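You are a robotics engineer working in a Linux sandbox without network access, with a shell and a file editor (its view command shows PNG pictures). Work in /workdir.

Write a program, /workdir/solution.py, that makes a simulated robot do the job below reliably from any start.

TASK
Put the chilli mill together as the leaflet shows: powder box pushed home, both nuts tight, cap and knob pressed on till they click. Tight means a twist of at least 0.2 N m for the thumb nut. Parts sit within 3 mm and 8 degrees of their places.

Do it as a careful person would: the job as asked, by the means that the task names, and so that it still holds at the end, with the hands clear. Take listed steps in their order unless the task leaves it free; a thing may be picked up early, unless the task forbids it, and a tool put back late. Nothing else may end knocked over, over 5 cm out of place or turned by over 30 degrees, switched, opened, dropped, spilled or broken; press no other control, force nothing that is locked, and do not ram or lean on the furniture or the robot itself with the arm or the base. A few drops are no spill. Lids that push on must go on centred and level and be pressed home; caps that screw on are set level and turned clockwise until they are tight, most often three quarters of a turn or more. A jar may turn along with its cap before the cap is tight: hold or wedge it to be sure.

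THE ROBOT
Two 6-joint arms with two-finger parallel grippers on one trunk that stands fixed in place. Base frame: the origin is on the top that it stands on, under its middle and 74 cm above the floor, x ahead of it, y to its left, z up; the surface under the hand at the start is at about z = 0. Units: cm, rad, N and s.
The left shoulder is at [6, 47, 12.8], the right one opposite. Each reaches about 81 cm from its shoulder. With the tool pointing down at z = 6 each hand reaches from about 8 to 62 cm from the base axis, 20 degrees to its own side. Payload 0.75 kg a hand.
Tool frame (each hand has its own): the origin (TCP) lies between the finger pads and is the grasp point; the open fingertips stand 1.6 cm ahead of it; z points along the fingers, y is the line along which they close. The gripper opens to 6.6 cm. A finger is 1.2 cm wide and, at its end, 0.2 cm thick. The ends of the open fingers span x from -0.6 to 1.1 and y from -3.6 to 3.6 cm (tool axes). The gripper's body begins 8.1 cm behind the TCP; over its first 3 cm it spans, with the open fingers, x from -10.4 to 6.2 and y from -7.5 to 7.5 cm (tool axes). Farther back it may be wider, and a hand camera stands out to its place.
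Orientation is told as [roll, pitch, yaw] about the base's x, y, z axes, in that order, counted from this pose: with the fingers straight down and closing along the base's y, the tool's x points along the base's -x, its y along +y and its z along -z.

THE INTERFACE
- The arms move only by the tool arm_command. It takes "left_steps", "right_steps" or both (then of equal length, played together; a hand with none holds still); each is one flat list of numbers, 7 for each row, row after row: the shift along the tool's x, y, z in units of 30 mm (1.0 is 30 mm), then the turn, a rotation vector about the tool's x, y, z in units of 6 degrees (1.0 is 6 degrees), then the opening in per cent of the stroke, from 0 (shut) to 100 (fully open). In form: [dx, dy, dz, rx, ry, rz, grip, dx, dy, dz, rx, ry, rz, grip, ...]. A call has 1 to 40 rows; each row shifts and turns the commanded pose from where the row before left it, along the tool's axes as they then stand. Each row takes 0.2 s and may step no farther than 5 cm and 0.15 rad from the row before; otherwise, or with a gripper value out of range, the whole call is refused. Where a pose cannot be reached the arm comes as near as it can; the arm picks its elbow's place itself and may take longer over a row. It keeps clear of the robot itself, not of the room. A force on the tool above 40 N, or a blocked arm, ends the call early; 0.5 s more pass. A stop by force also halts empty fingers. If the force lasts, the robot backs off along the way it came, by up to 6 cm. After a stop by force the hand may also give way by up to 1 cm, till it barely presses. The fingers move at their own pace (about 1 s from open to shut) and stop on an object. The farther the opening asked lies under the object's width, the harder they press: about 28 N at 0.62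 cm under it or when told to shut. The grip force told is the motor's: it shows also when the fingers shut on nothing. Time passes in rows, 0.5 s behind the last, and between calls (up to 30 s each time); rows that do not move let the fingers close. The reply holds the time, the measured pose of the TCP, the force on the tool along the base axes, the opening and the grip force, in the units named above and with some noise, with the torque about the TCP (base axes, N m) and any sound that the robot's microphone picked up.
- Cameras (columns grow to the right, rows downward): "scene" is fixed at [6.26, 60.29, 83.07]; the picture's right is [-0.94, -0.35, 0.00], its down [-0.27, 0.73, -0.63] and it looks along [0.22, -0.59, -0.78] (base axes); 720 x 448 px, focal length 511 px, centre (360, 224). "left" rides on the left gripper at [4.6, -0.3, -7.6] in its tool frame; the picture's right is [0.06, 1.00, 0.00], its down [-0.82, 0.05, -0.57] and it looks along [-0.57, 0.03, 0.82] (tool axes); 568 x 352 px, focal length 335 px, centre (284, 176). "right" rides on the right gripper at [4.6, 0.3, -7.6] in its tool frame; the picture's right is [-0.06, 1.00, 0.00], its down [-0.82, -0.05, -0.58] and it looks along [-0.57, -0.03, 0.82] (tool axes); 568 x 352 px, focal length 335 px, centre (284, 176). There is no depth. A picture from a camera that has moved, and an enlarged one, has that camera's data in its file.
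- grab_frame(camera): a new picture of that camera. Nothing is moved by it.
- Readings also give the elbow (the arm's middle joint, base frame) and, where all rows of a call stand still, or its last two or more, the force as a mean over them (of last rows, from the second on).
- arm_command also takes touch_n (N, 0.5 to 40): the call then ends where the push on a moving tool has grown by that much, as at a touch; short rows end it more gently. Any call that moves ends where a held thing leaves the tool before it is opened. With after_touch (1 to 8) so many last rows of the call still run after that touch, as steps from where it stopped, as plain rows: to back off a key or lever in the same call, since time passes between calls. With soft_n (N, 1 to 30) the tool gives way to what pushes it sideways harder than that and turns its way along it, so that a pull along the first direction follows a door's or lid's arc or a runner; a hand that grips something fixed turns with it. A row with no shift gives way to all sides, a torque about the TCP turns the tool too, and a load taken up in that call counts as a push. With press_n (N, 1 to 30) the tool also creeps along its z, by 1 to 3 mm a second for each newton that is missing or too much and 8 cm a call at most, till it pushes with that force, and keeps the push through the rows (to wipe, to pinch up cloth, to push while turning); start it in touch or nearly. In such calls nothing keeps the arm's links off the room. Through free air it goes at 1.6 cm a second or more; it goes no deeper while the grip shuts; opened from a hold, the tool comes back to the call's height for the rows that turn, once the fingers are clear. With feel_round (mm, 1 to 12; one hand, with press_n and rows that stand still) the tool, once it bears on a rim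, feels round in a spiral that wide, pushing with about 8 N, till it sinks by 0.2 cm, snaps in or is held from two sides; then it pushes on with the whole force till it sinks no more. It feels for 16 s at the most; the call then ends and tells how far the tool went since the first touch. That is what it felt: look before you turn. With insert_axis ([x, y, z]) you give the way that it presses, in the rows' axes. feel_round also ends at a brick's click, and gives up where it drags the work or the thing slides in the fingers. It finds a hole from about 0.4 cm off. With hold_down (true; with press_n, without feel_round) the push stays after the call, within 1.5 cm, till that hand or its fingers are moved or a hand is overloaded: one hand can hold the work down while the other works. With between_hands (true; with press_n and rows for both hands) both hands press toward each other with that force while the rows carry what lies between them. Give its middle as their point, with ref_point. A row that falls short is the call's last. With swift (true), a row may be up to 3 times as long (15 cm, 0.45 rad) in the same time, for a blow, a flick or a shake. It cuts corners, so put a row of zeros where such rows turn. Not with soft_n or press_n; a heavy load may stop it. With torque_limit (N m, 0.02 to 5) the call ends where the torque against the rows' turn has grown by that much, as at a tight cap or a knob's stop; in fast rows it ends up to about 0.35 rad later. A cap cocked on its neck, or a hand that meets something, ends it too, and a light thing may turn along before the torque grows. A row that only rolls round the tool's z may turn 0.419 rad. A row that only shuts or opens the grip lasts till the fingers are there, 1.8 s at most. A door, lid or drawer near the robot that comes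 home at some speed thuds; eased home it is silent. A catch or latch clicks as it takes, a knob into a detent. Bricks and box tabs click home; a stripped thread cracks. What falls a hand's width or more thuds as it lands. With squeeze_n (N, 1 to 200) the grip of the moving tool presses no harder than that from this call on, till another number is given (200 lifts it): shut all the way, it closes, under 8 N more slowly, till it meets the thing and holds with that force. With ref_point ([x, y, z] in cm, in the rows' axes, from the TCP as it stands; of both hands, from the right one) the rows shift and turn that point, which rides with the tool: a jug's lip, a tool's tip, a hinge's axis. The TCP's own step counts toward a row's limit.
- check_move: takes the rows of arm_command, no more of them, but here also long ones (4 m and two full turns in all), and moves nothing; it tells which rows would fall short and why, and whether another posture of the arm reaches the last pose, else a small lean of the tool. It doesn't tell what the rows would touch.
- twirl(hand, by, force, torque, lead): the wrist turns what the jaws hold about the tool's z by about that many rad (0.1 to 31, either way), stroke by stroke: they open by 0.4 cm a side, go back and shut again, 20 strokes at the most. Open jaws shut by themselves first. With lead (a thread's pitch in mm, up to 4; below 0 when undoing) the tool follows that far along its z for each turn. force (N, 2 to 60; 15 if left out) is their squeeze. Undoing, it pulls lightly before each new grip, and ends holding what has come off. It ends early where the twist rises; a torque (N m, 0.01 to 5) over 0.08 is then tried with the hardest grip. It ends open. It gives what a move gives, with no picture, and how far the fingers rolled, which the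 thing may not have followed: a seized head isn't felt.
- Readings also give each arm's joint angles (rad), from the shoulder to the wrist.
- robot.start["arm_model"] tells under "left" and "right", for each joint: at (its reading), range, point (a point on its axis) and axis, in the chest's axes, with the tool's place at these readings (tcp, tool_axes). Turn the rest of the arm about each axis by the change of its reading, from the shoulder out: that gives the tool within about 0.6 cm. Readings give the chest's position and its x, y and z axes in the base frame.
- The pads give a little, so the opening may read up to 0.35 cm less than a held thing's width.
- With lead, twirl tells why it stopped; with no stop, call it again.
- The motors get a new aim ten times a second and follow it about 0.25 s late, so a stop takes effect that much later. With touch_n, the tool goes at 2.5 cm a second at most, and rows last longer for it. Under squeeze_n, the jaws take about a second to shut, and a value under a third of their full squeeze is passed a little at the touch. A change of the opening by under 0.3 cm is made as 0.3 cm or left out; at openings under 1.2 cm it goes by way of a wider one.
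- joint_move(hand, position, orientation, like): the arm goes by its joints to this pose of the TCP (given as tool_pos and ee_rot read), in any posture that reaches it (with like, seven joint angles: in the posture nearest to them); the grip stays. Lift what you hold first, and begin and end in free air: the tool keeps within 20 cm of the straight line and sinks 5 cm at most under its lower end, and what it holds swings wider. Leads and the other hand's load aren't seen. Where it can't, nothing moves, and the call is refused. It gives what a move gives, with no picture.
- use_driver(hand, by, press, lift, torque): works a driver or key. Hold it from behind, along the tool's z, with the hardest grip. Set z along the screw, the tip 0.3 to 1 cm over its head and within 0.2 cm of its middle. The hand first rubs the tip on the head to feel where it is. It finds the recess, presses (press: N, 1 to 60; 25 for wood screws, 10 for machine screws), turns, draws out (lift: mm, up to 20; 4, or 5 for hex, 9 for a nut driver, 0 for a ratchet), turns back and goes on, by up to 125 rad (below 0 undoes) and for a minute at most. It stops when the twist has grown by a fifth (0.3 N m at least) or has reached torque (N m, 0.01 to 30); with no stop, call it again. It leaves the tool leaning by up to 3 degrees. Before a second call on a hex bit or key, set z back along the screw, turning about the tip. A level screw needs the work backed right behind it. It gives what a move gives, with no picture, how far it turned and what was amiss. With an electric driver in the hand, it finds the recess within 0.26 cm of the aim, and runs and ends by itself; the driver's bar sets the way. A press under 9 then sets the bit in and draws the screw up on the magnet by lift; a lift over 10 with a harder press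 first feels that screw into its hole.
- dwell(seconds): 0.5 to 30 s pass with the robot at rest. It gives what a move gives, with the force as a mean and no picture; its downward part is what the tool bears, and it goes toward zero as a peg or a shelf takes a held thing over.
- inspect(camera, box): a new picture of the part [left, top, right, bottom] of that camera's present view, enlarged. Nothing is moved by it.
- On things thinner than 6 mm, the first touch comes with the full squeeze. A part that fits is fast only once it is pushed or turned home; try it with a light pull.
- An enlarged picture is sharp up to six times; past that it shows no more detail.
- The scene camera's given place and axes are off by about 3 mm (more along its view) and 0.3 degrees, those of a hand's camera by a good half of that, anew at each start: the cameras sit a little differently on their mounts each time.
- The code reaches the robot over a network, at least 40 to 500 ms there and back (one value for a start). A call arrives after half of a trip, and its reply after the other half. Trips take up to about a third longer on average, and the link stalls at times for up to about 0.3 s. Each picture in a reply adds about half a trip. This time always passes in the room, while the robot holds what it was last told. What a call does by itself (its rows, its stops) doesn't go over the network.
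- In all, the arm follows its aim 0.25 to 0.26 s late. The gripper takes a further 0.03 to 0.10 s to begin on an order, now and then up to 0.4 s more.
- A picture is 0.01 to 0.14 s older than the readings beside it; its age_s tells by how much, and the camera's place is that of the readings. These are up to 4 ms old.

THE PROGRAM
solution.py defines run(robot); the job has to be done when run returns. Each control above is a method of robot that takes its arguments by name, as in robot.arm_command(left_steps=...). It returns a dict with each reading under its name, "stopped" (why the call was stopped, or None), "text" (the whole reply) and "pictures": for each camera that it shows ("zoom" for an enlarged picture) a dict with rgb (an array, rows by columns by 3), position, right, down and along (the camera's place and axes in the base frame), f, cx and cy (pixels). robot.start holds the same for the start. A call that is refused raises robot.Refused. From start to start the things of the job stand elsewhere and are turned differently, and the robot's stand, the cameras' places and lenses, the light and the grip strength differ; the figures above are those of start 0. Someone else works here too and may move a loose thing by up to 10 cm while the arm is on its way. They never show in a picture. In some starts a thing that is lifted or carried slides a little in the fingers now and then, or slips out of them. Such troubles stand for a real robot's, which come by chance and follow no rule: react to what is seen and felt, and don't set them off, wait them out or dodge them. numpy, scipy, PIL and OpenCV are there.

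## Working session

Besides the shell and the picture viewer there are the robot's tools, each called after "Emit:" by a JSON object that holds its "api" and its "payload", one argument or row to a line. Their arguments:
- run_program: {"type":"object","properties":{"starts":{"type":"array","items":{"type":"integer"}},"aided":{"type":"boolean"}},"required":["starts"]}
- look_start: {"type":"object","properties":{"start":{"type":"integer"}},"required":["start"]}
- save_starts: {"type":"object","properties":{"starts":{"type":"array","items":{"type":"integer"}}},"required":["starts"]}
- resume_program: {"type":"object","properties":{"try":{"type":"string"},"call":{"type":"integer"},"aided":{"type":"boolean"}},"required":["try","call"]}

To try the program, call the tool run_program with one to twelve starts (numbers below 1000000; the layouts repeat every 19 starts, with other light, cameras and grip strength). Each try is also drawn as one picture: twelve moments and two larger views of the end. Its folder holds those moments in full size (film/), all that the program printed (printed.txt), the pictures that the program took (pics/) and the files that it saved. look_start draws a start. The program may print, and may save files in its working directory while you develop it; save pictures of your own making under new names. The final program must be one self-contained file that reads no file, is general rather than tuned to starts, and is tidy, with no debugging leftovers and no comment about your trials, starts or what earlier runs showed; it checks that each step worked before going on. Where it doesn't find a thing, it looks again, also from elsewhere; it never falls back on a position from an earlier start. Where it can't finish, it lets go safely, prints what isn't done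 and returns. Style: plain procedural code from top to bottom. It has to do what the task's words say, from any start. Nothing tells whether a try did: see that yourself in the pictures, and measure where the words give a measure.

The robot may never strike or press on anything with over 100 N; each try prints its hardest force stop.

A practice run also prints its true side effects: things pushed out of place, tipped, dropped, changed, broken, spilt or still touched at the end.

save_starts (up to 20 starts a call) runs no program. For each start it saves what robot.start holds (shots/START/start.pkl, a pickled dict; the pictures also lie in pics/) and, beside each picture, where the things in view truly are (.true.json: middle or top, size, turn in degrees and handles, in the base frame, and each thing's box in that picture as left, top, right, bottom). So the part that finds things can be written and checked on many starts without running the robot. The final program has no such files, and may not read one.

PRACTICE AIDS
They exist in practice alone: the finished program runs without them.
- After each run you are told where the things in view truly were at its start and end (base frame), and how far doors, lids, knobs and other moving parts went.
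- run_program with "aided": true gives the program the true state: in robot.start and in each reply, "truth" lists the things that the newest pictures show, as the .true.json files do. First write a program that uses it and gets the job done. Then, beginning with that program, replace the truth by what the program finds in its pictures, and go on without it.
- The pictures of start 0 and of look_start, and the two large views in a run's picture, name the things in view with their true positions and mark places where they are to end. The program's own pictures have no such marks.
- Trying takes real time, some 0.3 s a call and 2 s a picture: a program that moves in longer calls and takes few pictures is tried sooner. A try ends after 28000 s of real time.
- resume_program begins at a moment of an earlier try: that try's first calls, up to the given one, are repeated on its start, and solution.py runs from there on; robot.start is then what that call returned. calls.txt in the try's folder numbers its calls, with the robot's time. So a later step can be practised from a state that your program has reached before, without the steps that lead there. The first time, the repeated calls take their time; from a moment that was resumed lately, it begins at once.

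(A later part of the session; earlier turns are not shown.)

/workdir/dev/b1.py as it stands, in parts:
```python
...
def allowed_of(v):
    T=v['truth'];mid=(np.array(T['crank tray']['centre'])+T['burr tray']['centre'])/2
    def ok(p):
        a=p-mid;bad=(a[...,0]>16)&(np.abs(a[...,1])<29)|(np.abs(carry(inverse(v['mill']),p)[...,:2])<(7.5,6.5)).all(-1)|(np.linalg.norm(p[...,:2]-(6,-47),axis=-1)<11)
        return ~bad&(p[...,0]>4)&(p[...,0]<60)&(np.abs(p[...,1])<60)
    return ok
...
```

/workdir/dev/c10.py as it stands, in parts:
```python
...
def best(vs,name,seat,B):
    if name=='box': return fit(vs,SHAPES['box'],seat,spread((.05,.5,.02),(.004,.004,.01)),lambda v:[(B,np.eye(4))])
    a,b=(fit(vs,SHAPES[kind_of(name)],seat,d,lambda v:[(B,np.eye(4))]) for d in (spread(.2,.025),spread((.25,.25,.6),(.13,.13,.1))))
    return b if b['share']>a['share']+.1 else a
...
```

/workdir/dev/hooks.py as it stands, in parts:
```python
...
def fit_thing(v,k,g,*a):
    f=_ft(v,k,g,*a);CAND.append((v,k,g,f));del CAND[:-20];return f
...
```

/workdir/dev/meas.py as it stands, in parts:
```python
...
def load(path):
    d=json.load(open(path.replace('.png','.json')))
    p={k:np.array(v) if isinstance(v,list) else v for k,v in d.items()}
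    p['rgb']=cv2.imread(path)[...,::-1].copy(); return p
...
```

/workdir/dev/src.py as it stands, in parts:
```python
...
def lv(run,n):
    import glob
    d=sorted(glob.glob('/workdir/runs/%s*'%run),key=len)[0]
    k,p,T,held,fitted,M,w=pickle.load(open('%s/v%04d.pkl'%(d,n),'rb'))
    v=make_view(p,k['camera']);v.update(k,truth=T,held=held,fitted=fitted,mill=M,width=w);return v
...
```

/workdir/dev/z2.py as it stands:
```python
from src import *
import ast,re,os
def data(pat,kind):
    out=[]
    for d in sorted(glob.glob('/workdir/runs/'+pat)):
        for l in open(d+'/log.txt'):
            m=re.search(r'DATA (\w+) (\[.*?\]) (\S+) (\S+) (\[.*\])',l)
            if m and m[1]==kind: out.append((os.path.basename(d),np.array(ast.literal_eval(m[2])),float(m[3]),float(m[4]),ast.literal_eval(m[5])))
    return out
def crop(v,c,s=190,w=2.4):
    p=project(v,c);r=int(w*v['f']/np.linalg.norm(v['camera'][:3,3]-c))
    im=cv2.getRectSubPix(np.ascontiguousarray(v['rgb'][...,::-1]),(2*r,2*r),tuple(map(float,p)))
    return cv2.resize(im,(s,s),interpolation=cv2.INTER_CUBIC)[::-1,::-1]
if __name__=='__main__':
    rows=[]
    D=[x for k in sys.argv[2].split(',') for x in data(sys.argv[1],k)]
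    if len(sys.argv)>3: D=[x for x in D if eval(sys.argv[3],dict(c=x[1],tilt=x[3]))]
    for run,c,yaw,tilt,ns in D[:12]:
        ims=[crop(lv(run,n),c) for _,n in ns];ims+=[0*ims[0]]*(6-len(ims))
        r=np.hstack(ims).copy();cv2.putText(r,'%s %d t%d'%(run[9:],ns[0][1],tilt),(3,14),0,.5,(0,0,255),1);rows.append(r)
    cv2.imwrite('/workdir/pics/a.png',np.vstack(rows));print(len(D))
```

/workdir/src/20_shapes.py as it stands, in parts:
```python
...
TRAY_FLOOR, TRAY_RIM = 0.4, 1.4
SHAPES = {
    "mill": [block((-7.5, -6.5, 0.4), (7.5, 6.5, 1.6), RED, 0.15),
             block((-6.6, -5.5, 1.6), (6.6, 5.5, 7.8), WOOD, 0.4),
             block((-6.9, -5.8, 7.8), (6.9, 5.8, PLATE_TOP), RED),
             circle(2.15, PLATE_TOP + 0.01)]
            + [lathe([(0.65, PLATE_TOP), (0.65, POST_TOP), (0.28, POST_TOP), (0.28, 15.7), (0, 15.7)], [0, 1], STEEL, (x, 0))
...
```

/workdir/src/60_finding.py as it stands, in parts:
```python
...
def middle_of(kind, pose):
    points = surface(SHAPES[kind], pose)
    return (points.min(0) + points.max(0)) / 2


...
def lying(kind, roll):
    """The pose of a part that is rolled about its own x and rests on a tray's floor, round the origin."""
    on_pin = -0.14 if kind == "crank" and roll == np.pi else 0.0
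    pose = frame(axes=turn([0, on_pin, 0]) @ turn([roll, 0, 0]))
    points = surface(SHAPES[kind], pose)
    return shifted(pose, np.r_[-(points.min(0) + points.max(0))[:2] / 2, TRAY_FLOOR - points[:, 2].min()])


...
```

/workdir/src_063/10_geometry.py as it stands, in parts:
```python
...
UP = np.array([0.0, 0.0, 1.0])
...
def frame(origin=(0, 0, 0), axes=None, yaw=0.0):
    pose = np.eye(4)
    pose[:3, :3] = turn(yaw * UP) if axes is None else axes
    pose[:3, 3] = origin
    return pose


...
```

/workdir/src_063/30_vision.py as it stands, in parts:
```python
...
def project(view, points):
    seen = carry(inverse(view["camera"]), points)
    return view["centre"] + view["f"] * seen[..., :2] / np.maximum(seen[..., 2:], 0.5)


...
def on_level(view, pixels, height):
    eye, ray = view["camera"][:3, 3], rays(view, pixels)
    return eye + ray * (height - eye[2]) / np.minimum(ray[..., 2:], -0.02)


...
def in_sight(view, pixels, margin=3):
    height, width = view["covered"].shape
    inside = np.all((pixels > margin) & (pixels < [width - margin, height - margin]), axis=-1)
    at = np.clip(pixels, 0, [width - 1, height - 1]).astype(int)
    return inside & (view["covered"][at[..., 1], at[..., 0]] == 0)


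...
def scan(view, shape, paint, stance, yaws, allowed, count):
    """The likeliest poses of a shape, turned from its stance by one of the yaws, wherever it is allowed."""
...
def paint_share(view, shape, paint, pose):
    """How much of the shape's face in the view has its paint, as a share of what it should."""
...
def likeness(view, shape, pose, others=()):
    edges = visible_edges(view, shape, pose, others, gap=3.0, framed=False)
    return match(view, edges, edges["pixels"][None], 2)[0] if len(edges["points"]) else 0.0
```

View /workdir/pics/a.png

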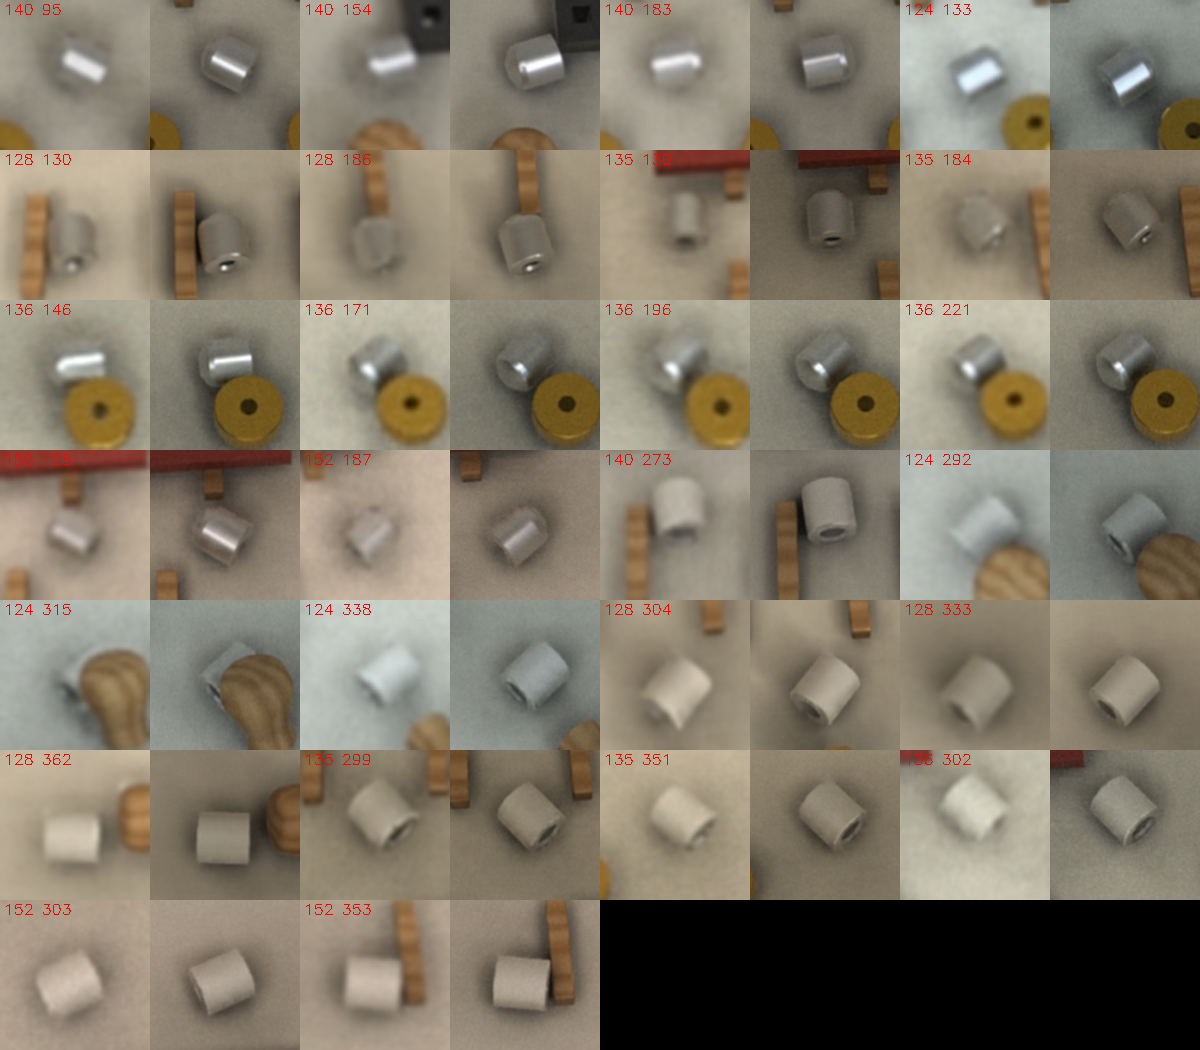

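```bash
cd /workdir/dev && cat > b5.py <<'EOF'
from z2 import *
from b1 import allowed_of
import time
GREY=((-0.75,-0.14,-0.25),(9,0.1,0.1),0.8)
def cands(v,kind,allowed,count=6):
    out=[]
    for st,yaws in ((frame(TRAY_FLOOR*UP),[0]),(lying(kind,np.pi/2),np.arange(12)*np.pi/6)):
        for g in scan(v,SHAPES[kind],GREY,st,yaws,allowed,count if len(yaws)>1 else 3):
            f=fit_thing(v,kind,g,.55,.3)
            out.append(((likeness(v,SHAPES[kind],f['pose'])+f['share'])*paint_share(v,SHAPES[kind],GREY,f['pose']),middle_of(kind,f['pose'])))
    out.sort(key=lambda x:-x[0]);best=[]
    for o in out:
        if all(np.linalg.norm((o[1]-b[1])[:2])>1.8 for b in best): best.append(o)
    return best
if __name__=='__main__':
  kind=sys.argv[1];which=int(sys.argv[2])
  for run,c,yaw,tilt,ns in data('06[45]*',kind):
    v=lv(run,ns[which][1]);t0=time.time()
    B=cands(v,kind,allowed_of(v));o=np.array(v['truth']['domed cap' if kind=='spacer' else 'white spacer']['centre'])
    B=[b for b in B if np.linalg.norm((b[1]-o)[:2])>1.8 or np.linalg.norm((b[1]-c)[:2])<1.5]
    r=next((i for i,b in enumerate(B) if np.linalg.norm((b[1]-c)[:2])<1.6),99)
    print(kind,run[9:],ns[0][1],int(tilt),'tray' if c[2]>1.15 else 'mat ',r,'%.2f'%B[r][0] if r<99 else '    ',np.array([b[0] for i,b in enumerate(B[:4]) if i!=r]),'%.0fs'%(time.time()-t0),flush=True)
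EOF
(OMP_NUM_THREADS=1 python3 b5.py spacer 1 > /tmp/b5s.txt 2>&1 &) ; OMP_NUM_THREADS=1 python3 b5.py cap 1 > /tmp/b5c.txt 2>&1; sleep 8; cat /tmp/b5s.txt /tmp/b5c.txt
```

```text
spacer 124 42 0 tray 0 1.49 [1.18 1.16 0.84] 2s
spacer 128 42 0 tray 0 1.70 [0.7  0.67 0.31] 2s
spacer 135 42 0 tray 0 1.45 [0.83 0.75 0.3 ] 2s
spacer 140 198 0 tray 0 1.53 [0.65 0.39 0.32] 1s
spacer 140 243 0 mat  0 2.19 [1.3] 1s
spacer 140 273 90 tray 0 1.52 [0.75 0.65 0.26] 1s
spacer 152 42 0 tray 0 1.55 [0.74 0.53 0.28] 1s
spacer 124 223 0 tray 0 1.55 [1.13 0.65 0.61] 1s
spacer 124 259 0 mat  0 2.12 [1.15 0.17] 1s
spacer 124 292 90 tray 4 0.48 [1.15 0.56 0.51 0.49] 1s
spacer 124 315 90 tray 99      [0.62 0.51 0.23 0.13] 1s
spacer 124 338 90 tray 2 0.63 [1.16 0.66 0.18] 1s
spacer 124 367 90 mat  0 1.79 [0.83 0.67 0.01] 1s
spacer 128 230 0 tray 0 1.72 [0.81 0.69 0.32] 1s
spacer 128 271 0 mat  0 2.05 [0.06] 1s
spacer 128 304 90 tray 0 1.51 [0.86 0.32 0.26] 1s
spacer 128 333 90 tray 0 1.12 [0.48 0.25 0.21] 1s
spacer 128 362 90 tray 0 1.87 [0.58 0.28 0.24] 1s
spacer 128 391 90 mat  0 1.81 [0.65] 1s
spacer 135 224 0 tray 0 1.46 [0.72 0.69 0.45] 1s
spacer 135 269 0 mat  0 2.06 [0.66 0.49] 1s
spacer 135 299 90 tray 0 1.37 [0.75 0.29 0.29] 1s
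spacer 135 325 90 mat  0 1.89 [0.99 0.33] 1s
spacer 135 351 90 tray 0 1.33 [0.53 0.34 0.33] 2s
spacer 135 380 90 mat  0 1.94 [0.36] 1s
spacer 136 236 0 tray 0 1.53 [0.84 0.52 0.2 ] 1s
spacer 136 273 0 mat  0 2.10 [0.86 0.07] 1s
spacer 136 302 90 tray 0 1.31 [0.4  0.23 0.16] 2s
spacer 136 327 90 mat  0 2.18 [1.23 1.08 0.34] 1s
spacer 136 352 90 mat  0 1.95 [0.67 0.21] 1s
spacer 136 378 90 mat  0 1.86 [0.78 0.57] 1s
spacer 152 231 0 tray 0 1.55 [0.67 0.17 0.16] 1s
spacer 152 272 0 mat  0 2.10 [0.53 0.3 ] 1s
spacer 152 303 90 tray 0 1.40 [0.53 0.47 0.4 ] 1s
spacer 152 328 90 mat  0 1.94 [0.25] 1s
spacer 152 353 90 tray 0 1.55 [0.72 0.69 0.26] 1s
spacer 152 379 90 mat  0 1.87 [0.94] 1s
cap 124 25 0 tray 2 0.51 [0.74 0.63 0.48] 1s
cap 128 25 0 tray 1 0.44 [0.52 0.01] 1s
cap 135 25 0 tray 0 0.86 [0.81 0.53 0.52] 1s
cap 140 25 0 tray 1 0.53 [0.56 0.27] 1s
cap 140 62 0 mat  0 0.93 [0.75 0.63] 1s
cap 140 95 87 tray 99      [0.64 0.58 0.37] 1s
cap 140 124 0 mat  1 1.02 [1.06 0.87 0.12] 1s
cap 140 154 87 tray 0 1.38 [1.28 0.74 0.31] 1s
cap 140 183 87 tray 99      [0.67 0.63 0.51 0.38] 1s
cap 152 25 0 tray 3 0.39 [0.85 0.52 0.5 ] 1s
cap 124 67 0 tray 1 0.51 [0.71 0.5 ] 1s
cap 124 103 0 mat  0 1.02 [0.96 0.33 0.23] 1s
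cap 124 133 87 tray 99      [0.72 0.65 0.52] 1s
cap 124 159 87 mat  0 0.97 [0.28] 1s
cap 124 183 87 mat  0 0.76 [0.28] 1s
cap 124 208 87 mat  0 0.88 [0.54] 1s
cap 128 67 0 tray 0 0.55 [0.34 0.19] 1s
cap 128 105 87 mat  0 1.07 [0.84 0.84 0.04] 1s
cap 128 130 90 tray 0 1.29 [0.43 0.38 0.37] 1s
cap 128 157 87 mat  1 0.82 [0.84 0.69 0.46] 1s
cap 128 186 87 tray 99      [0.7  0.66 0.51 0.45] 1s
cap 128 215 87 mat  0 1.28 [0.95 0.82] 1s
cap 135 56 0 tray 0 0.82 [0.55 0.55 0.21] 1s
cap 135 97 0 mat  0 1.09 [0.92 0.82 0.26] 1s
cap 135 130 87 tray 0 1.16 [0.63 0.49 0.48] 1s
cap 135 159 87 mat  0 1.15 [0.88 0.31] 1s
cap 135 184 87 tray 0 0.81 [0.69 0.67 0.65] 1s
cap 135 209 87 mat  0 0.90 [0.82 0.13] 1s
cap 136 73 0 tray 1 0.51 [0.71 0.48 0.01] 1s
cap 136 117 0 mat  0 1.07 [0.9  0.9  0.86] 1s
cap 136 146 89 tray 3 0.04 [0.68 0.61 0.46] 1s
cap 136 171 87 tray 4 0.35 [0.77 0.63 0.57 0.49] 1s
cap 136 196 87 tray 3 0.41 [0.57 0.53 0.52] 1s
cap 136 221 87 tray 1 0.57 [0.64 0.57 0.47] 1s
cap 152 56 0 tray 1 0.54 [0.88 0.49 0.28] 1s
cap 152 97 0 mat  1 0.87 [0.88] 1s
cap 152 128 87 tray 1 0.83 [0.94 0.41 0.34] 1s
cap 152 154 0 mat  0 1.10 [0.79 0.63 0.62] 1s
cap 152 187 87 tray 99      [0.72 0.6  0.54 0.26] 1s
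cap 152 216 87 mat  1 0.99 [1.01 0.6  0.51] 1s
```

```bash
cd /workdir/dev && cat > b6.py <<'EOF'
from z2 import *
from b1 import allowed_of
import itertools
S=[]
for k in ('cap','spacer'):
    for run,c,yaw,tilt,ns in data('06[45]*',k):
        for tag,n in (('far',ns[0][1]),('far',ns[1][1]-1),('zoom',ns[1][1])):
            if not os.path.exists('/workdir/runs/%s/v%04d.pkl'%(run,n)): continue
            v=lv(run,n)
            if in_sight(v,project(v,c),12):
                v.pop('rgb');S.append((tag,k,run,n,c,tilt,v))
def blobs(view,allowed,count=12,fine=.12,wide=.6,grow=.3,cap=.08,dark=True):
    h,w=view['covered'].shape
    scale=view['f']/np.linalg.norm(on_level(view,view['centre']*0+(w/2,h/2),1.2)-view['camera'][:3,3])
    tones=cv2.GaussianBlur(view['tones']-view['white'].astype(np.float32),(0,0),fine*scale)
    gaudy=(tones[...,1]>.13)|(tones[...,2]>.2)|(view['covered']>0)
    k=2*int(grow*scale)+1
    free=cv2.dilate(gaudy.astype(np.uint8),cv2.getStructuringElement(cv2.MORPH_ELLIPSE,(k,k)))==0
    gx,gy=(cv2.Sobel(tones[...,0],-1,dx,1-dx,scale=scale/8)*free for dx in (1,0))
    size=np.hypot(gx,gy)+1e-6;damp=size/(size**2+cap**2)**.5/size
    gx,gy=gx*damp,gy*damp
    xx,xy,yy=(cv2.GaussianBlur(a,(0,0),wide*scale) for a in (gx*gx,gx*gy,gy*gy))
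    score=(xx+yy)/2-np.hypot((xx-yy)/2,xy)
    pixels=np.mgrid[4:w-4:2,4:h-4:2].reshape(2,-1).T
    spots=on_level(view,pixels,1.2);keep=allowed(spots)&in_sight(view,pixels,8)
    spots,pixels=spots[keep],pixels[keep];score=score[pixels[:,1],pixels[:,0]]
    best=[]
    while len(best)<count and len(score) and score.max()>0:
        i=score.argmax();best.append((score[i],spots[i]));score=score*(np.linalg.norm(spots-spots[i],axis=1)>2.2)
    return best
def evaluate(fn,verbose=False):
    ranks={}
    for tag,k,run,n,c,tilt,v in S:
        B=fn(v,allowed_of(v));T=v['truth']
        gone=['white spacer']*(k=='cap')+['black crank']*(k=='cap')
        def masked(p):
            if np.linalg.norm((p-c)[:2])<1.5: return False
            for g in gone:
                t=T[g];o=np.array(t['centre'])
                if np.linalg.norm((p-o)[:2])<(5.5 if 'crank' in g else 1.8): return True
            return False
        B=[b for b in B if not masked(b[1])]
        r=next((i for i,b in enumerate(B) if np.linalg.norm((b[1]-c)[:2])<1.3),99);ranks.setdefault((tag,k),[]).append(r)
        if verbose and r>2: print(tag,k,run[9:],n,tilt,'tray' if c[2]>1.15 else 'mat',r,'%.3f'%B[r][0] if r<99 else '',np.array([b[0] for b in B[:6]]))
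    return ' | '.join('%s %s '%key+' '.join('%.2f'%(np.array(r)<=x).mean() for x in (0,1,3,7)) for key,r in sorted(ranks.items()))
if __name__=='__main__':
    for fine,wide,grow,cap in itertools.product((.12,.2),(.6,),(.3,.5),(.15,.4,1.0)):
        print(fine,wide,grow,cap,evaluate(lambda v,a:blobs(v,a,12,fine,wide,grow,cap)),flush=True)
EOF
OMP_NUM_THREADS=2 python3 b6.py
```

```text
0.12 0.6 0.3 0.15 far cap 0.81 0.95 0.97 0.97 | far spacer 0.39 0.54 0.86 0.97 | zoom cap 0.95 0.95 0.95 0.97 | zoom spacer 0.59 0.86 0.97 0.97
0.12 0.6 0.3 0.4 far cap 0.66 0.85 0.95 0.96 | far spacer 0.31 0.51 0.80 0.96 | zoom cap 0.93 0.93 0.95 0.97 | zoom spacer 0.62 0.81 0.97 0.97
0.12 0.6 0.3 1.0 far cap 0.40 0.68 0.94 0.95 | far spacer 0.28 0.45 0.69 0.93 | zoom cap 0.90 0.97 1.00 1.00 | zoom spacer 0.70 0.84 0.97 0.97
0.12 0.6 0.5 0.15 far cap 0.79 0.94 0.96 0.97 | far spacer 0.39 0.54 0.86 0.96 | zoom cap 0.95 0.95 0.95 0.97 | zoom spacer 0.59 0.86 0.97 0.97
0.12 0.6 0.5 0.4 far cap 0.65 0.88 0.95 0.96 | far spacer 0.31 0.51 0.80 0.96 | zoom cap 0.93 0.93 0.95 0.95 | zoom spacer 0.62 0.81 0.97 0.97
0.12 0.6 0.5 1.0 far cap 0.41 0.69 0.94 0.95 | far spacer 0.28 0.45 0.68 0.93 | zoom cap 0.95 0.97 0.97 0.97 | zoom spacer 0.70 0.81 0.95 0.97
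0.2 0.6 0.3 0.15 far cap 0.79 0.91 0.96 0.96 | far spacer 0.36 0.53 0.88 0.96 | zoom cap 0.93 0.93 0.95 0.95 | zoom spacer 0.65 0.84 0.95 0.97
0.2 0.6 0.3 0.4 far cap 0.62 0.79 0.95 0.96 | far spacer 0.30 0.51 0.78 0.96 | zoom cap 0.93 0.95 0.95 0.97 | zoom spacer 0.68 0.86 0.95 0.97
0.2 0.6 0.3 1.0 far cap 0.45 0.62 0.91 0.95 | far spacer 0.24 0.49 0.68 0.91 | zoom cap 0.93 0.95 0.95 0.97 | zoom spacer 0.68 0.86 0.89 0.97
0.2 0.6 0.5 0.15 far cap 0.76 0.90 0.95 0.96 | far spacer 0.36 0.54 0.88 0.97 | zoom cap 0.93 0.93 0.95 0.95 | zoom spacer 0.65 0.86 0.97 0.97
0.2 0.6 0.5 0.4 far cap 0.60 0.81 0.95 0.96 | far spacer 0.28 0.51 0.78 0.96 | zoom cap 0.93 0.95 0.95 0.95 | zoom spacer 0.68 0.86 0.97 0.97
0.2 0.6 0.5 1.0 far cap 0.45 0.61 0.93 0.96 | far spacer 0.24 0.47 0.68 0.92 | zoom cap 0.93 0.95 0.97 0.97 | zoom spacer 0.68 0.86 0.92 0.97
```

```bash
cd /workdir && ls shots | wc -l && python3 - <<'EOF'
import glob,cv2,numpy as np
fs=sorted(glob.glob('/workdir/shots/*/pics/000_right.png'))
ims=[cv2.resize(cv2.imread(f),(142,88),interpolation=cv2.INTER_AREA) for f in fs][:90]
while len(ims)%9: ims.append(0*ims[0])
cv2.imwrite('/workdir/pics/a.png',np.vstack([np.hstack(ims[i:i+9]) for i in range(0,len(ims),9)]))
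EOF
```

```text
79
```

View /workdir/pics/a.png

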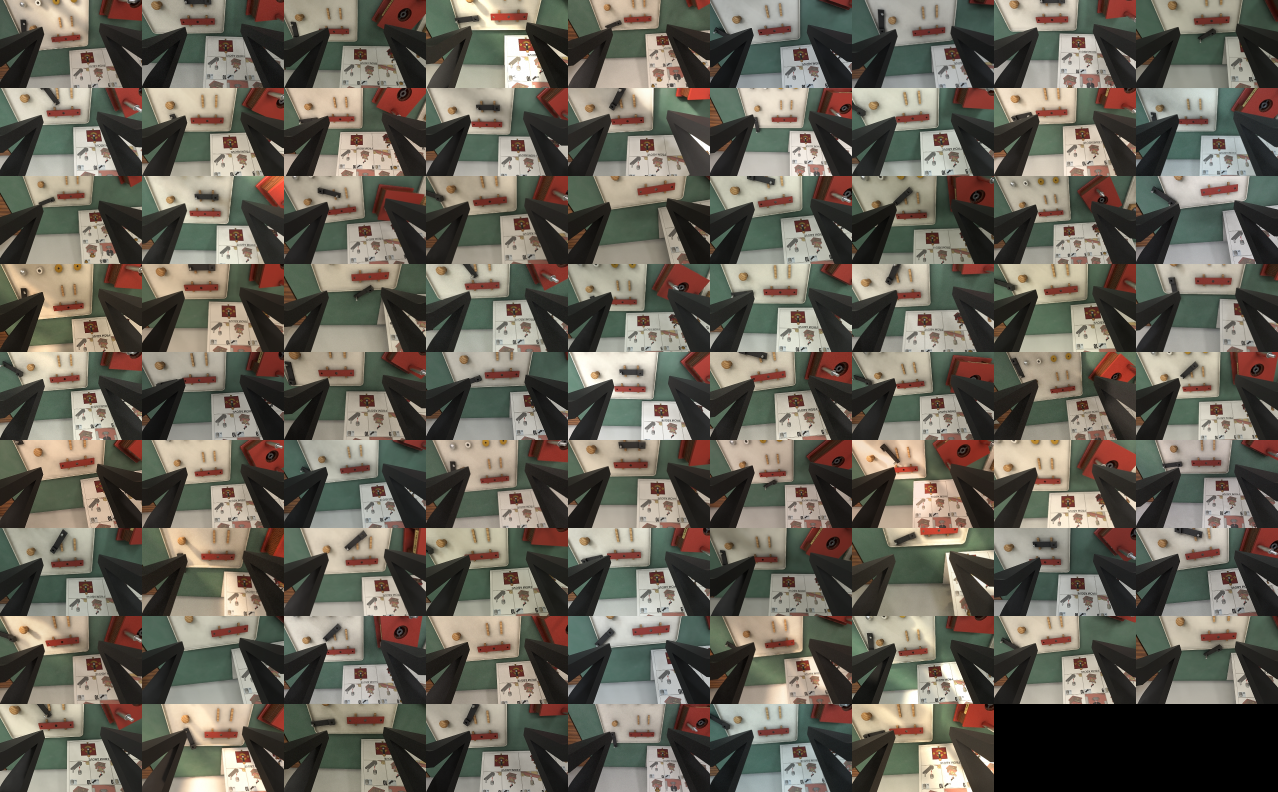

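```bash
cd /workdir && python3 - <<'EOF'
import json,glob
for s in ('0','159'):
    f=glob.glob('/workdir/shots/%s/pics/000_scene*true.json'%s)[0]
    d=json.load(open(f));d=d if isinstance(d,list) else d.get('things',d)
    for t in d: print(s,t['name'],t.get('centre'),t.get('size'))
EOF
cat src/40_arms.py | sed -n 1,313p
```

```text
0 chilli mill [30.4, 2.6, 7.9] [15.0, 13.0, 15.7]
0 powder box [30.0, 23.4, 2.4] [8.4, 12.0, 4.0]
0 burr spindle [44.1, 20.7, 7.5] [2.9, 2.9, 13.4]
0 ring burr [29.3, 35.4, 1.5] [4.2, 4.2, 2.1]
0 brass hopper [41.8, 33.7, 2.8] [8.5, 8.5, 4.8]
0 red bridge bar [45.1, -20.5, 1.6] [13.4, 2.4, 0.7]
0 white spacer [29.3, -28.8, 1.4] [1.9, 1.9, 2.0]
0 black crank [39.5, -37.9, 2.1] [9.1, 2.0, 2.7]
0 thumb nut [29.0, -15.8, 1.1] [2.6, 2.6, 1.4]
0 thumb nut [29.1, -22.3, 1.1] [2.6, 2.6, 1.4]
0 domed cap [29.4, -34.8, 1.4] [1.8, 1.8, 2.0]
0 wooden crank knob [38.9, -33.6, 2.2] [2.7, 2.7, 3.5]
0 crank tray [36.7, -25.7, 0.7] [31.0, 28.0, 1.4]
0 burr tray [36.2, 30.8, 1.2] [31.0, 28.0, 2.4]
0 leaflet [62.7, 1.3, 13.3] [42.0, 19.3, 26.5]
159 chilli mill [36.8, -6.8, 7.9] [15.0, 13.0, 15.7]
159 powder box [31.2, 12.2, 2.4] [8.4, 12.0, 4.0]
159 burr spindle [45.3, 9.9, 7.5] [2.9, 2.9, 13.4]
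159 ring burr [30.2, 24.2, 1.5] [4.2, 4.2, 2.1]
159 brass hopper [42.7, 22.8, 2.8] [8.5, 8.5, 4.8]
159 red bridge bar [45.0, -31.0, 1.6] [13.4, 2.4, 0.7]
159 white spacer [29.0, -39.0, 1.4] [1.9, 1.9, 2.0]
159 black crank [48.3, -46.5, 2.5] [9.1, 2.0, 2.7]
159 thumb nut [29.0, -26.0, 1.1] [2.6, 2.6, 1.4]
159 thumb nut [29.0, -32.5, 1.1] [2.6, 2.6, 1.4]
159 domed cap [29.0, -45.0, 1.4] [1.8, 1.8, 2.0]
159 wooden crank knob [38.5, -44.0, 2.2] [2.7, 2.7, 3.5]
159 crank tray [36.5, -36.0, 0.7] [31.0, 28.0, 1.4]
159 burr tray [37.2, 19.8, 1.2] [31.0, 28.0, 2.4]
159 leaflet [63.4, -7.0, 13.3] [42.0, 19.3, 26.5]
# ---------------------------------------------------------------- the arms

HANDS = ("left", "right")
JOINTS = [0, 1, 3, 4, 5, 6]
STROKE = 6.6                                # widest opening of the fingers
FINGERTIP = 1.75                            # how far the fingertips stand ahead of the TCP
WRIST, REACH = 20.0, 59.7                   # from the wrist to the TCP; from the shoulder to the wrist, kept off straight
SAG = 1.3                                   # how far under its way a loaded hand may pass
FINGERS_DOWN = np.diag([-1.0, 1.0, -1.0])
FRICTION = np.array([2.0, 17.0, 6.0, 3.5, 5.0, 2.5]) / 1000     # how far each joint trails its aim, in rad
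FINE = np.array([0.7, 0, 0, 0, 0, 0])                           # how much of that a small correction allows for
RUBBING = np.array([0.8, 0, 0, 0.8, 0.8, 0.8])                  # and a rub, in which the arm keeps bearing down

state = {}


class Trouble(Exception):
    """A step did not work."""


def insist(worked, otherwise):
    if not worked:
        raise Trouble(otherwise)


def other(hand):
    return "left" if hand == "right" else "right"


def set_up(robot):
    state.clear()
    state.update(robot=robot, reading=robot.start, fitted={}, things={}, arms={}, touches={}, upset=set(), watcher=None,
                 clicks=0, pops=0)
    chest = np.array(robot.start["chest position"])
    for hand in HANDS:
        model = robot.start["arm_model"][hand]
        points = np.array(model["point"])[JOINTS] + chest
        state["arms"][hand] = {
            "zero": np.array(model["at"])[JOINTS], "range": np.array(model["range"])[JOINTS], "points": points,
            "axes": unit(np.array(model["axis"])[JOINTS]), "shoulder": points[1],
            "tool": frame(np.array(model["tcp"]) + chest, square_up(np.array(model["tool_axes"]).T)),
            "lag": np.zeros(6), "opening": STROKE, "held": None,
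            "white": np.zeros(3)}
    take_reading(robot.start)
    start_calibration()
    for hand in HANDS:
        hand_view(hand, robot.start["pictures"][hand])


def listen(reply):
    """Count the sounds of parts that click home or pop off."""
    heard = " ".join(line for line in reply["text"].split("\n") if line.startswith("heard"))
    state["clicks"] += "snap" in heard or "click" in heard
    state["pops"] += "pop" in heard
    return reply


def take_reading(reply):
    state["reading"] = listen(reply)
    for hand, arm in state["arms"].items():
        axes = Rotation.from_euler("xyz", reply[hand + "_ee_rot"]).as_matrix() @ FINGERS_DOWN
        arm["joints"] = solve(hand, frame(reply[hand + "_tool_pos"], axes), np.array(reply[hand + "_joint angles"])[JOINTS])
        arm["width"] = reply[hand + "_width"]
    return reply


def forward(hand, joints):
    """The tool's pose at these joint angles, and the twist that each joint gives it."""
    arm = state["arms"][hand]
    pose, axes, points = np.eye(4), [], []
    for axis, point, spin in zip(arm["axes"], arm["points"], turn(arm["axes"] * (joints - arm["zero"])[:, None])):
        axes.append(pose[:3, :3] @ axis)
        points.append(carry(pose, point))
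        pose = pose @ frame(point - spin @ point, spin)
    pose = pose @ arm["tool"]
    return pose, np.vstack([np.cross(axes, pose[:3, 3] - np.array(points)).T, np.transpose(axes)])


def solve(hand, goal, joints):
    """The joint angles near the given ones that bring the tool to the goal."""
    joints = np.array(joints, float)
    for _ in range(40):
        pose, motion = forward(hand, joints)
        miss = twist_between(pose, goal)
        if np.abs(miss).max() < 1e-4:
            break
        step = np.linalg.solve(motion.T @ motion + 1e-5 * np.eye(6), motion.T @ miss)
        joints += step * min(1.0, 0.35 / np.abs(step).max())
    return joints


def bearing_from(hand, point):
    away = np.asarray(point)[:2] - state["arms"][hand]["shoulder"][:2]
    return np.arctan2(away[1], away[0])


def stretch(hand, pose):
    return np.linalg.norm(carry(pose, (0, 0, -WRIST)) - state["arms"][hand]["shoulder"])


def posture(hand, goal):
    """The elbow-up joint angles for a pose, or None where it is out of comfortable reach."""
    arm = state["arms"][hand]
    if not 17 < stretch(hand, goal) < REACH:
        return None
    seed = np.array([arm["axes"][0, 2] * bearing_from(hand, carry(goal, (0, 0, -WRIST))), 0.0, 1.6, 0.0, 1.4, 0.0])
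    pose, motion = forward(hand, seed)
    seed[5] = turn_of(goal[:3, :3] @ pose[:3, :3].T) @ motion[3:, 5]
    joints = solve(hand, goal, seed)
    joints[5] = wrap(joints[5])
    inside = np.all((joints > arm["range"][:, 0] + 0.12) & (joints < arm["range"][:, 1] - 0.12))
    reached = np.abs(twist_between(forward(hand, joints)[0], goal)).max() < 0.01
    return joints if inside and reached and abs(joints[3]) < 1.5 and joints[4] > 0.25 else None


def hand_pose(point, yaw, lean=0.0):
    """A tool pose whose camera looks toward `yaw`, with the fingers leaning that way from straight down."""
    return frame(point, turn(yaw * UP) @ turn([0, -lean, 0]) @ FINGERS_DOWN)


def facing(pose):
    return np.arctan2(-pose[0, 1], pose[1, 1])


def tool(hand):
    """Where the tool truly is, as far as it is known."""
    return forward(hand, state["arms"][hand]["joints"] + joint_offsets(hand))[0]


def joints_for(hand, goal, near):
    """The joint readings at which the tool is truly at the goal."""
    offsets = joint_offsets(hand)
    return solve(hand, goal, near + offsets) - offsets


def play(hand, path, opening=None, rest=0, allow=1.0, **options):
    """Take the arm through a list of joint readings, aiming past each by what friction holds back."""
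    arm = state["arms"][hand]
    arm["opening"] = arm["opening"] if opening is None else opening
    grip = float(np.clip(100 * arm["opening"] / STROKE, 0, 100))
    began, lag = arm["joints"], arm["lag"]
    here, last, rows = forward(hand, began + lag)[0], began, []
    for joints in path:
        moving = np.abs(joints - last) > 0.0008
        lag = lag + moving * allow * (np.sign(joints - last) * FRICTION - lag)
        last = np.where(moving, joints, last)
        there = forward(hand, joints + lag)[0]
        shift, spin = np.split(twist_between(np.eye(4), inverse(here) @ there), 2)
        count = int(max(np.linalg.norm(shift) / 4.9, np.linalg.norm(spin) / 0.148)) + 1
        for index in range(count):
            part = turn(-spin * index / count) @ shift / count
            rows.append([*(part / 3), *(np.degrees(spin) / count / 6), grip])
        here = there
    rows += [[0, 0, 0, 0, 0, 0, grip]] * rest
    for first in range(0, len(rows), 40):
        steps = [float(value) for row in rows[first:first + 40] for value in row]
        reply = take_reading(state["robot"].arm_command(**{hand + "_steps": steps}, **options))
        if reply["stopped"]:
            break
    if reply["stopped"] or "press_n" in options or "soft_n" in options:
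        arm["lag"] = np.zeros(6)
    else:
        trailing = np.clip(last + lag - arm["joints"], -FRICTION, FRICTION)
        arm["lag"] = np.where(np.abs(arm["joints"] - began) > 0.03, lag, trailing)
    return reply


def ease(length, step):
    """Shares of a way that starts and ends gently, with no step much over `step`."""
    count = int(length / step) + 1
    if count < 3:
        return np.arange(1, count + 1) / count
    speeds = np.r_[0.4, 0.8, np.ones(count - 2), 0.7, 0.3]
    return np.cumsum(speeds) / speeds.sum()


def follow(hand, poses, **options):
    arm = state["arms"][hand]
    path = [arm["joints"]]
    for pose in poses:
        path.append(joints_for(hand, pose, path[-1]))
    return play(hand, np.clip(path[1:], arm["range"][:, 0] + 0.03, arm["range"][:, 1] - 0.03), **options)


def line(start, goal, step=2.5):
    twist = twist_between(start, goal)
    length = max(np.linalg.norm(twist[:3]), 28 * np.linalg.norm(twist[3:]))
    return [twisted(start, share * twist) for share in ease(length, step)]


def slide(hand, goal, step=2.5, **options):
    """Move the tool straight to the goal."""
    return follow(hand, line(tool(hand), goal, step), **options)


def nudge(hand, poses, point, allow=FINE, give=0.015, **options):
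    """Small, exact moves. The shoulder sticks when it turns back, so the tool tilts about `point` instead, up to `give`."""
    arm = state["arms"][hand]
    path = np.array([joints_for(hand, pose, arm["joints"]) for pose in poses])
    moves = path[:, 1] - arm["joints"][1]
    if np.any(np.sign(moves) * arm["lag"][1] < FRICTION[1] / 2):
        pose, motion = forward(hand, arm["joints"] + joint_offsets(hand))
        axis = heading(bearing_from(hand, pose[:3, 3]) + np.pi / 2)
        tilting = np.linalg.solve(motion, np.r_[np.cross(pose[:3, :3] @ point, axis), axis])
        if np.abs(moves).max() < give * abs(tilting[1]):
            path -= np.outer(moves, tilting / tilting[1])
        else:
            allow = 1.0
    return play(hand, path, allow=allow, **options)


def creep(hand, goal, point=(0, 0, 0), way=-UP, gaps=(1.0, 0.6, 0.3, 0.0), within=0.05, give=0.015, beyond=np.inf):
    """Close in on the goal along `way` in short steps, each of which takes out what a point of the tool lies aside.

    The tool goes back only if it has come more than `beyond` past the goal, and gives up where it is held back.
    Tells how far it has ended short of the goal."""
    held_back = 0.0
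    for step in range(len(gaps) + 4):
        now = tool(hand)
        miss = carry(goal, point) - carry(now, point)
        aside, spin = miss - (miss @ way) * way, twist_between(now, goal)[3:]
        if step >= len(gaps) and np.linalg.norm(aside) < within and -beyond < miss @ way < 0.12:
            break
        ahead = miss @ way if miss @ way < -beyond else max(miss @ way - gaps[min(step, len(gaps) - 1)], 0.0)
        spin = spin * np.clip(1 - 0.006 / (np.linalg.norm(spin) + 1e-9), 0, 1)
        axes = turn(spin) @ now[:3, :3]
        nudge(hand, [frame(carry(now, point) + aside + ahead * way - axes @ point, axes)], point, give=give)
        held_back += ahead - (carry(tool(hand), point) - carry(now, point)) @ way
        if held_back > 1.3:
            break
    return (carry(goal, point) - carry(tool(hand), point)) @ way


def travel(hand, goal, level, opening=None, step=3.6):
    """Rise to `level`, swing round the shoulder to above the goal, and come down on it."""
    arm = state["arms"][hand]
    start, end = tool(hand), posture(hand, goal)
    if end is None:
        raise Trouble("the %s arm cannot reach where it has to go" % hand)
    begin = arm["joints"] + joint_offsets(hand)
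    bearings = [bearing_from(hand, pose[:3, 3]) for pose in (start, goal)]
    radii = [np.linalg.norm((pose[:3, 3] - arm["shoulder"])[:2]) for pose in (start, goal)]
    heights = [max(level, pose[2, 3]) for pose in (start, goal)]
    way = np.hypot((bearings[1] - bearings[0]) * np.mean(radii), radii[1] - radii[0])
    spin = np.abs(end - begin)[3:].max() + abs(end[0] - begin[0])
    poses = []
    for share in np.linspace(0, 1, int(max(way / 2, spin / 0.08)) + 2):
        point = arm["shoulder"] + np.interp(share, [0, 1], radii) * heading(np.interp(share, [0, 1], bearings))
        point[2] = np.interp(share, [0, 1], heights)
        poses.append(within_reach(hand, frame(point, forward(hand, begin + share * (end - begin))[0][:3, :3])))
    poses = [start] + poses + [goal]
    twists = [twist_between(a, b) for a, b in zip(poses, poses[1:])]
    marks = np.r_[0, np.cumsum([max(np.linalg.norm(t[:3]), 28 * np.linalg.norm(t[3:])) + 1e-6 for t in twists])]
    path = []
    for mark in ease(marks[-1], step) * marks[-1]:
        index = min(np.searchsorted(marks, mark), len(twists)) - 1
        path.append(twisted(poses[index], twists[index] * (mark - marks[index]) / (marks[index + 1] - marks[index])))
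    reply = follow(hand, path, opening=opening)
    if reply["stopped"]:
        raise Trouble("the %s arm was stopped on its way: %s" % (hand, reply["stopped"]))


def set_fingers(hand, opening, **options):
    play(hand, [], opening=opening, rest=1, **options)
    return state["arms"][hand]["width"]


def roll(hand, angle, opening, **options):
    """Set the fingers, then turn the last joint alone; clockwise seen from behind the tool."""
    arm = state["arms"][hand]
    arm["opening"], grip, count = opening, 100 * opening / STROKE, int(abs(angle) / 0.4) + 1
    steps = [0, 0, 0, 0, 0, 0, grip] + [0, 0, 0, 0, 0, float(np.degrees(angle) / count / 6), grip] * count
    reply = take_reading(state["robot"].arm_command(**{hand + "_steps": steps}, **options))
    if reply["stopped"]:
        arm["lag"] = np.zeros(6)
    return reply


def within_reach(hand, pose):
    """The pose, leaned toward the shoulder about the fingertips as far as it has to be, and then drawn in."""
    outward, tips = heading(bearing_from(hand, pose[:3, 3])), carry(pose, FINGERTIP * UP)
    lean = frame(tips, turn(0.01 * np.cross(outward, UP))) @ frame(-tips)
    for step in range(200):
        if stretch(hand, pose) < REACH - 0.3:
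            break
        pose = lean @ pose if step < 20 else shifted(pose, -0.3 * outward)
    return pose


def relax(hand):
    """Give way to whatever pushes on the tool."""
    play(hand, [], rest=5, soft_n=1)


def draw(hand, shift, step):
    """Draw the hand that far off, going on where friction or the loss of a part has cut the way short."""
    goal = within_reach(hand, shifted(tool(hand), shift))
    for _ in range(3):
        stopped = slide(hand, goal, step)["stopped"]
        if np.linalg.norm(tool(hand)[:3, 3] - goal[:3, 3]) < 0.7 or stopped and "left the tool" not in stopped:
            break


def let_go(hand, opening, away):
    """Open the fingers without a jerk and draw the hand off; tells where it let go."""
    relax(hand)
    release = tool(hand)
    set_fingers(hand, opening)
    state["arms"][hand]["held"] = None
    draw(hand, away, 2.0)
    return release
```

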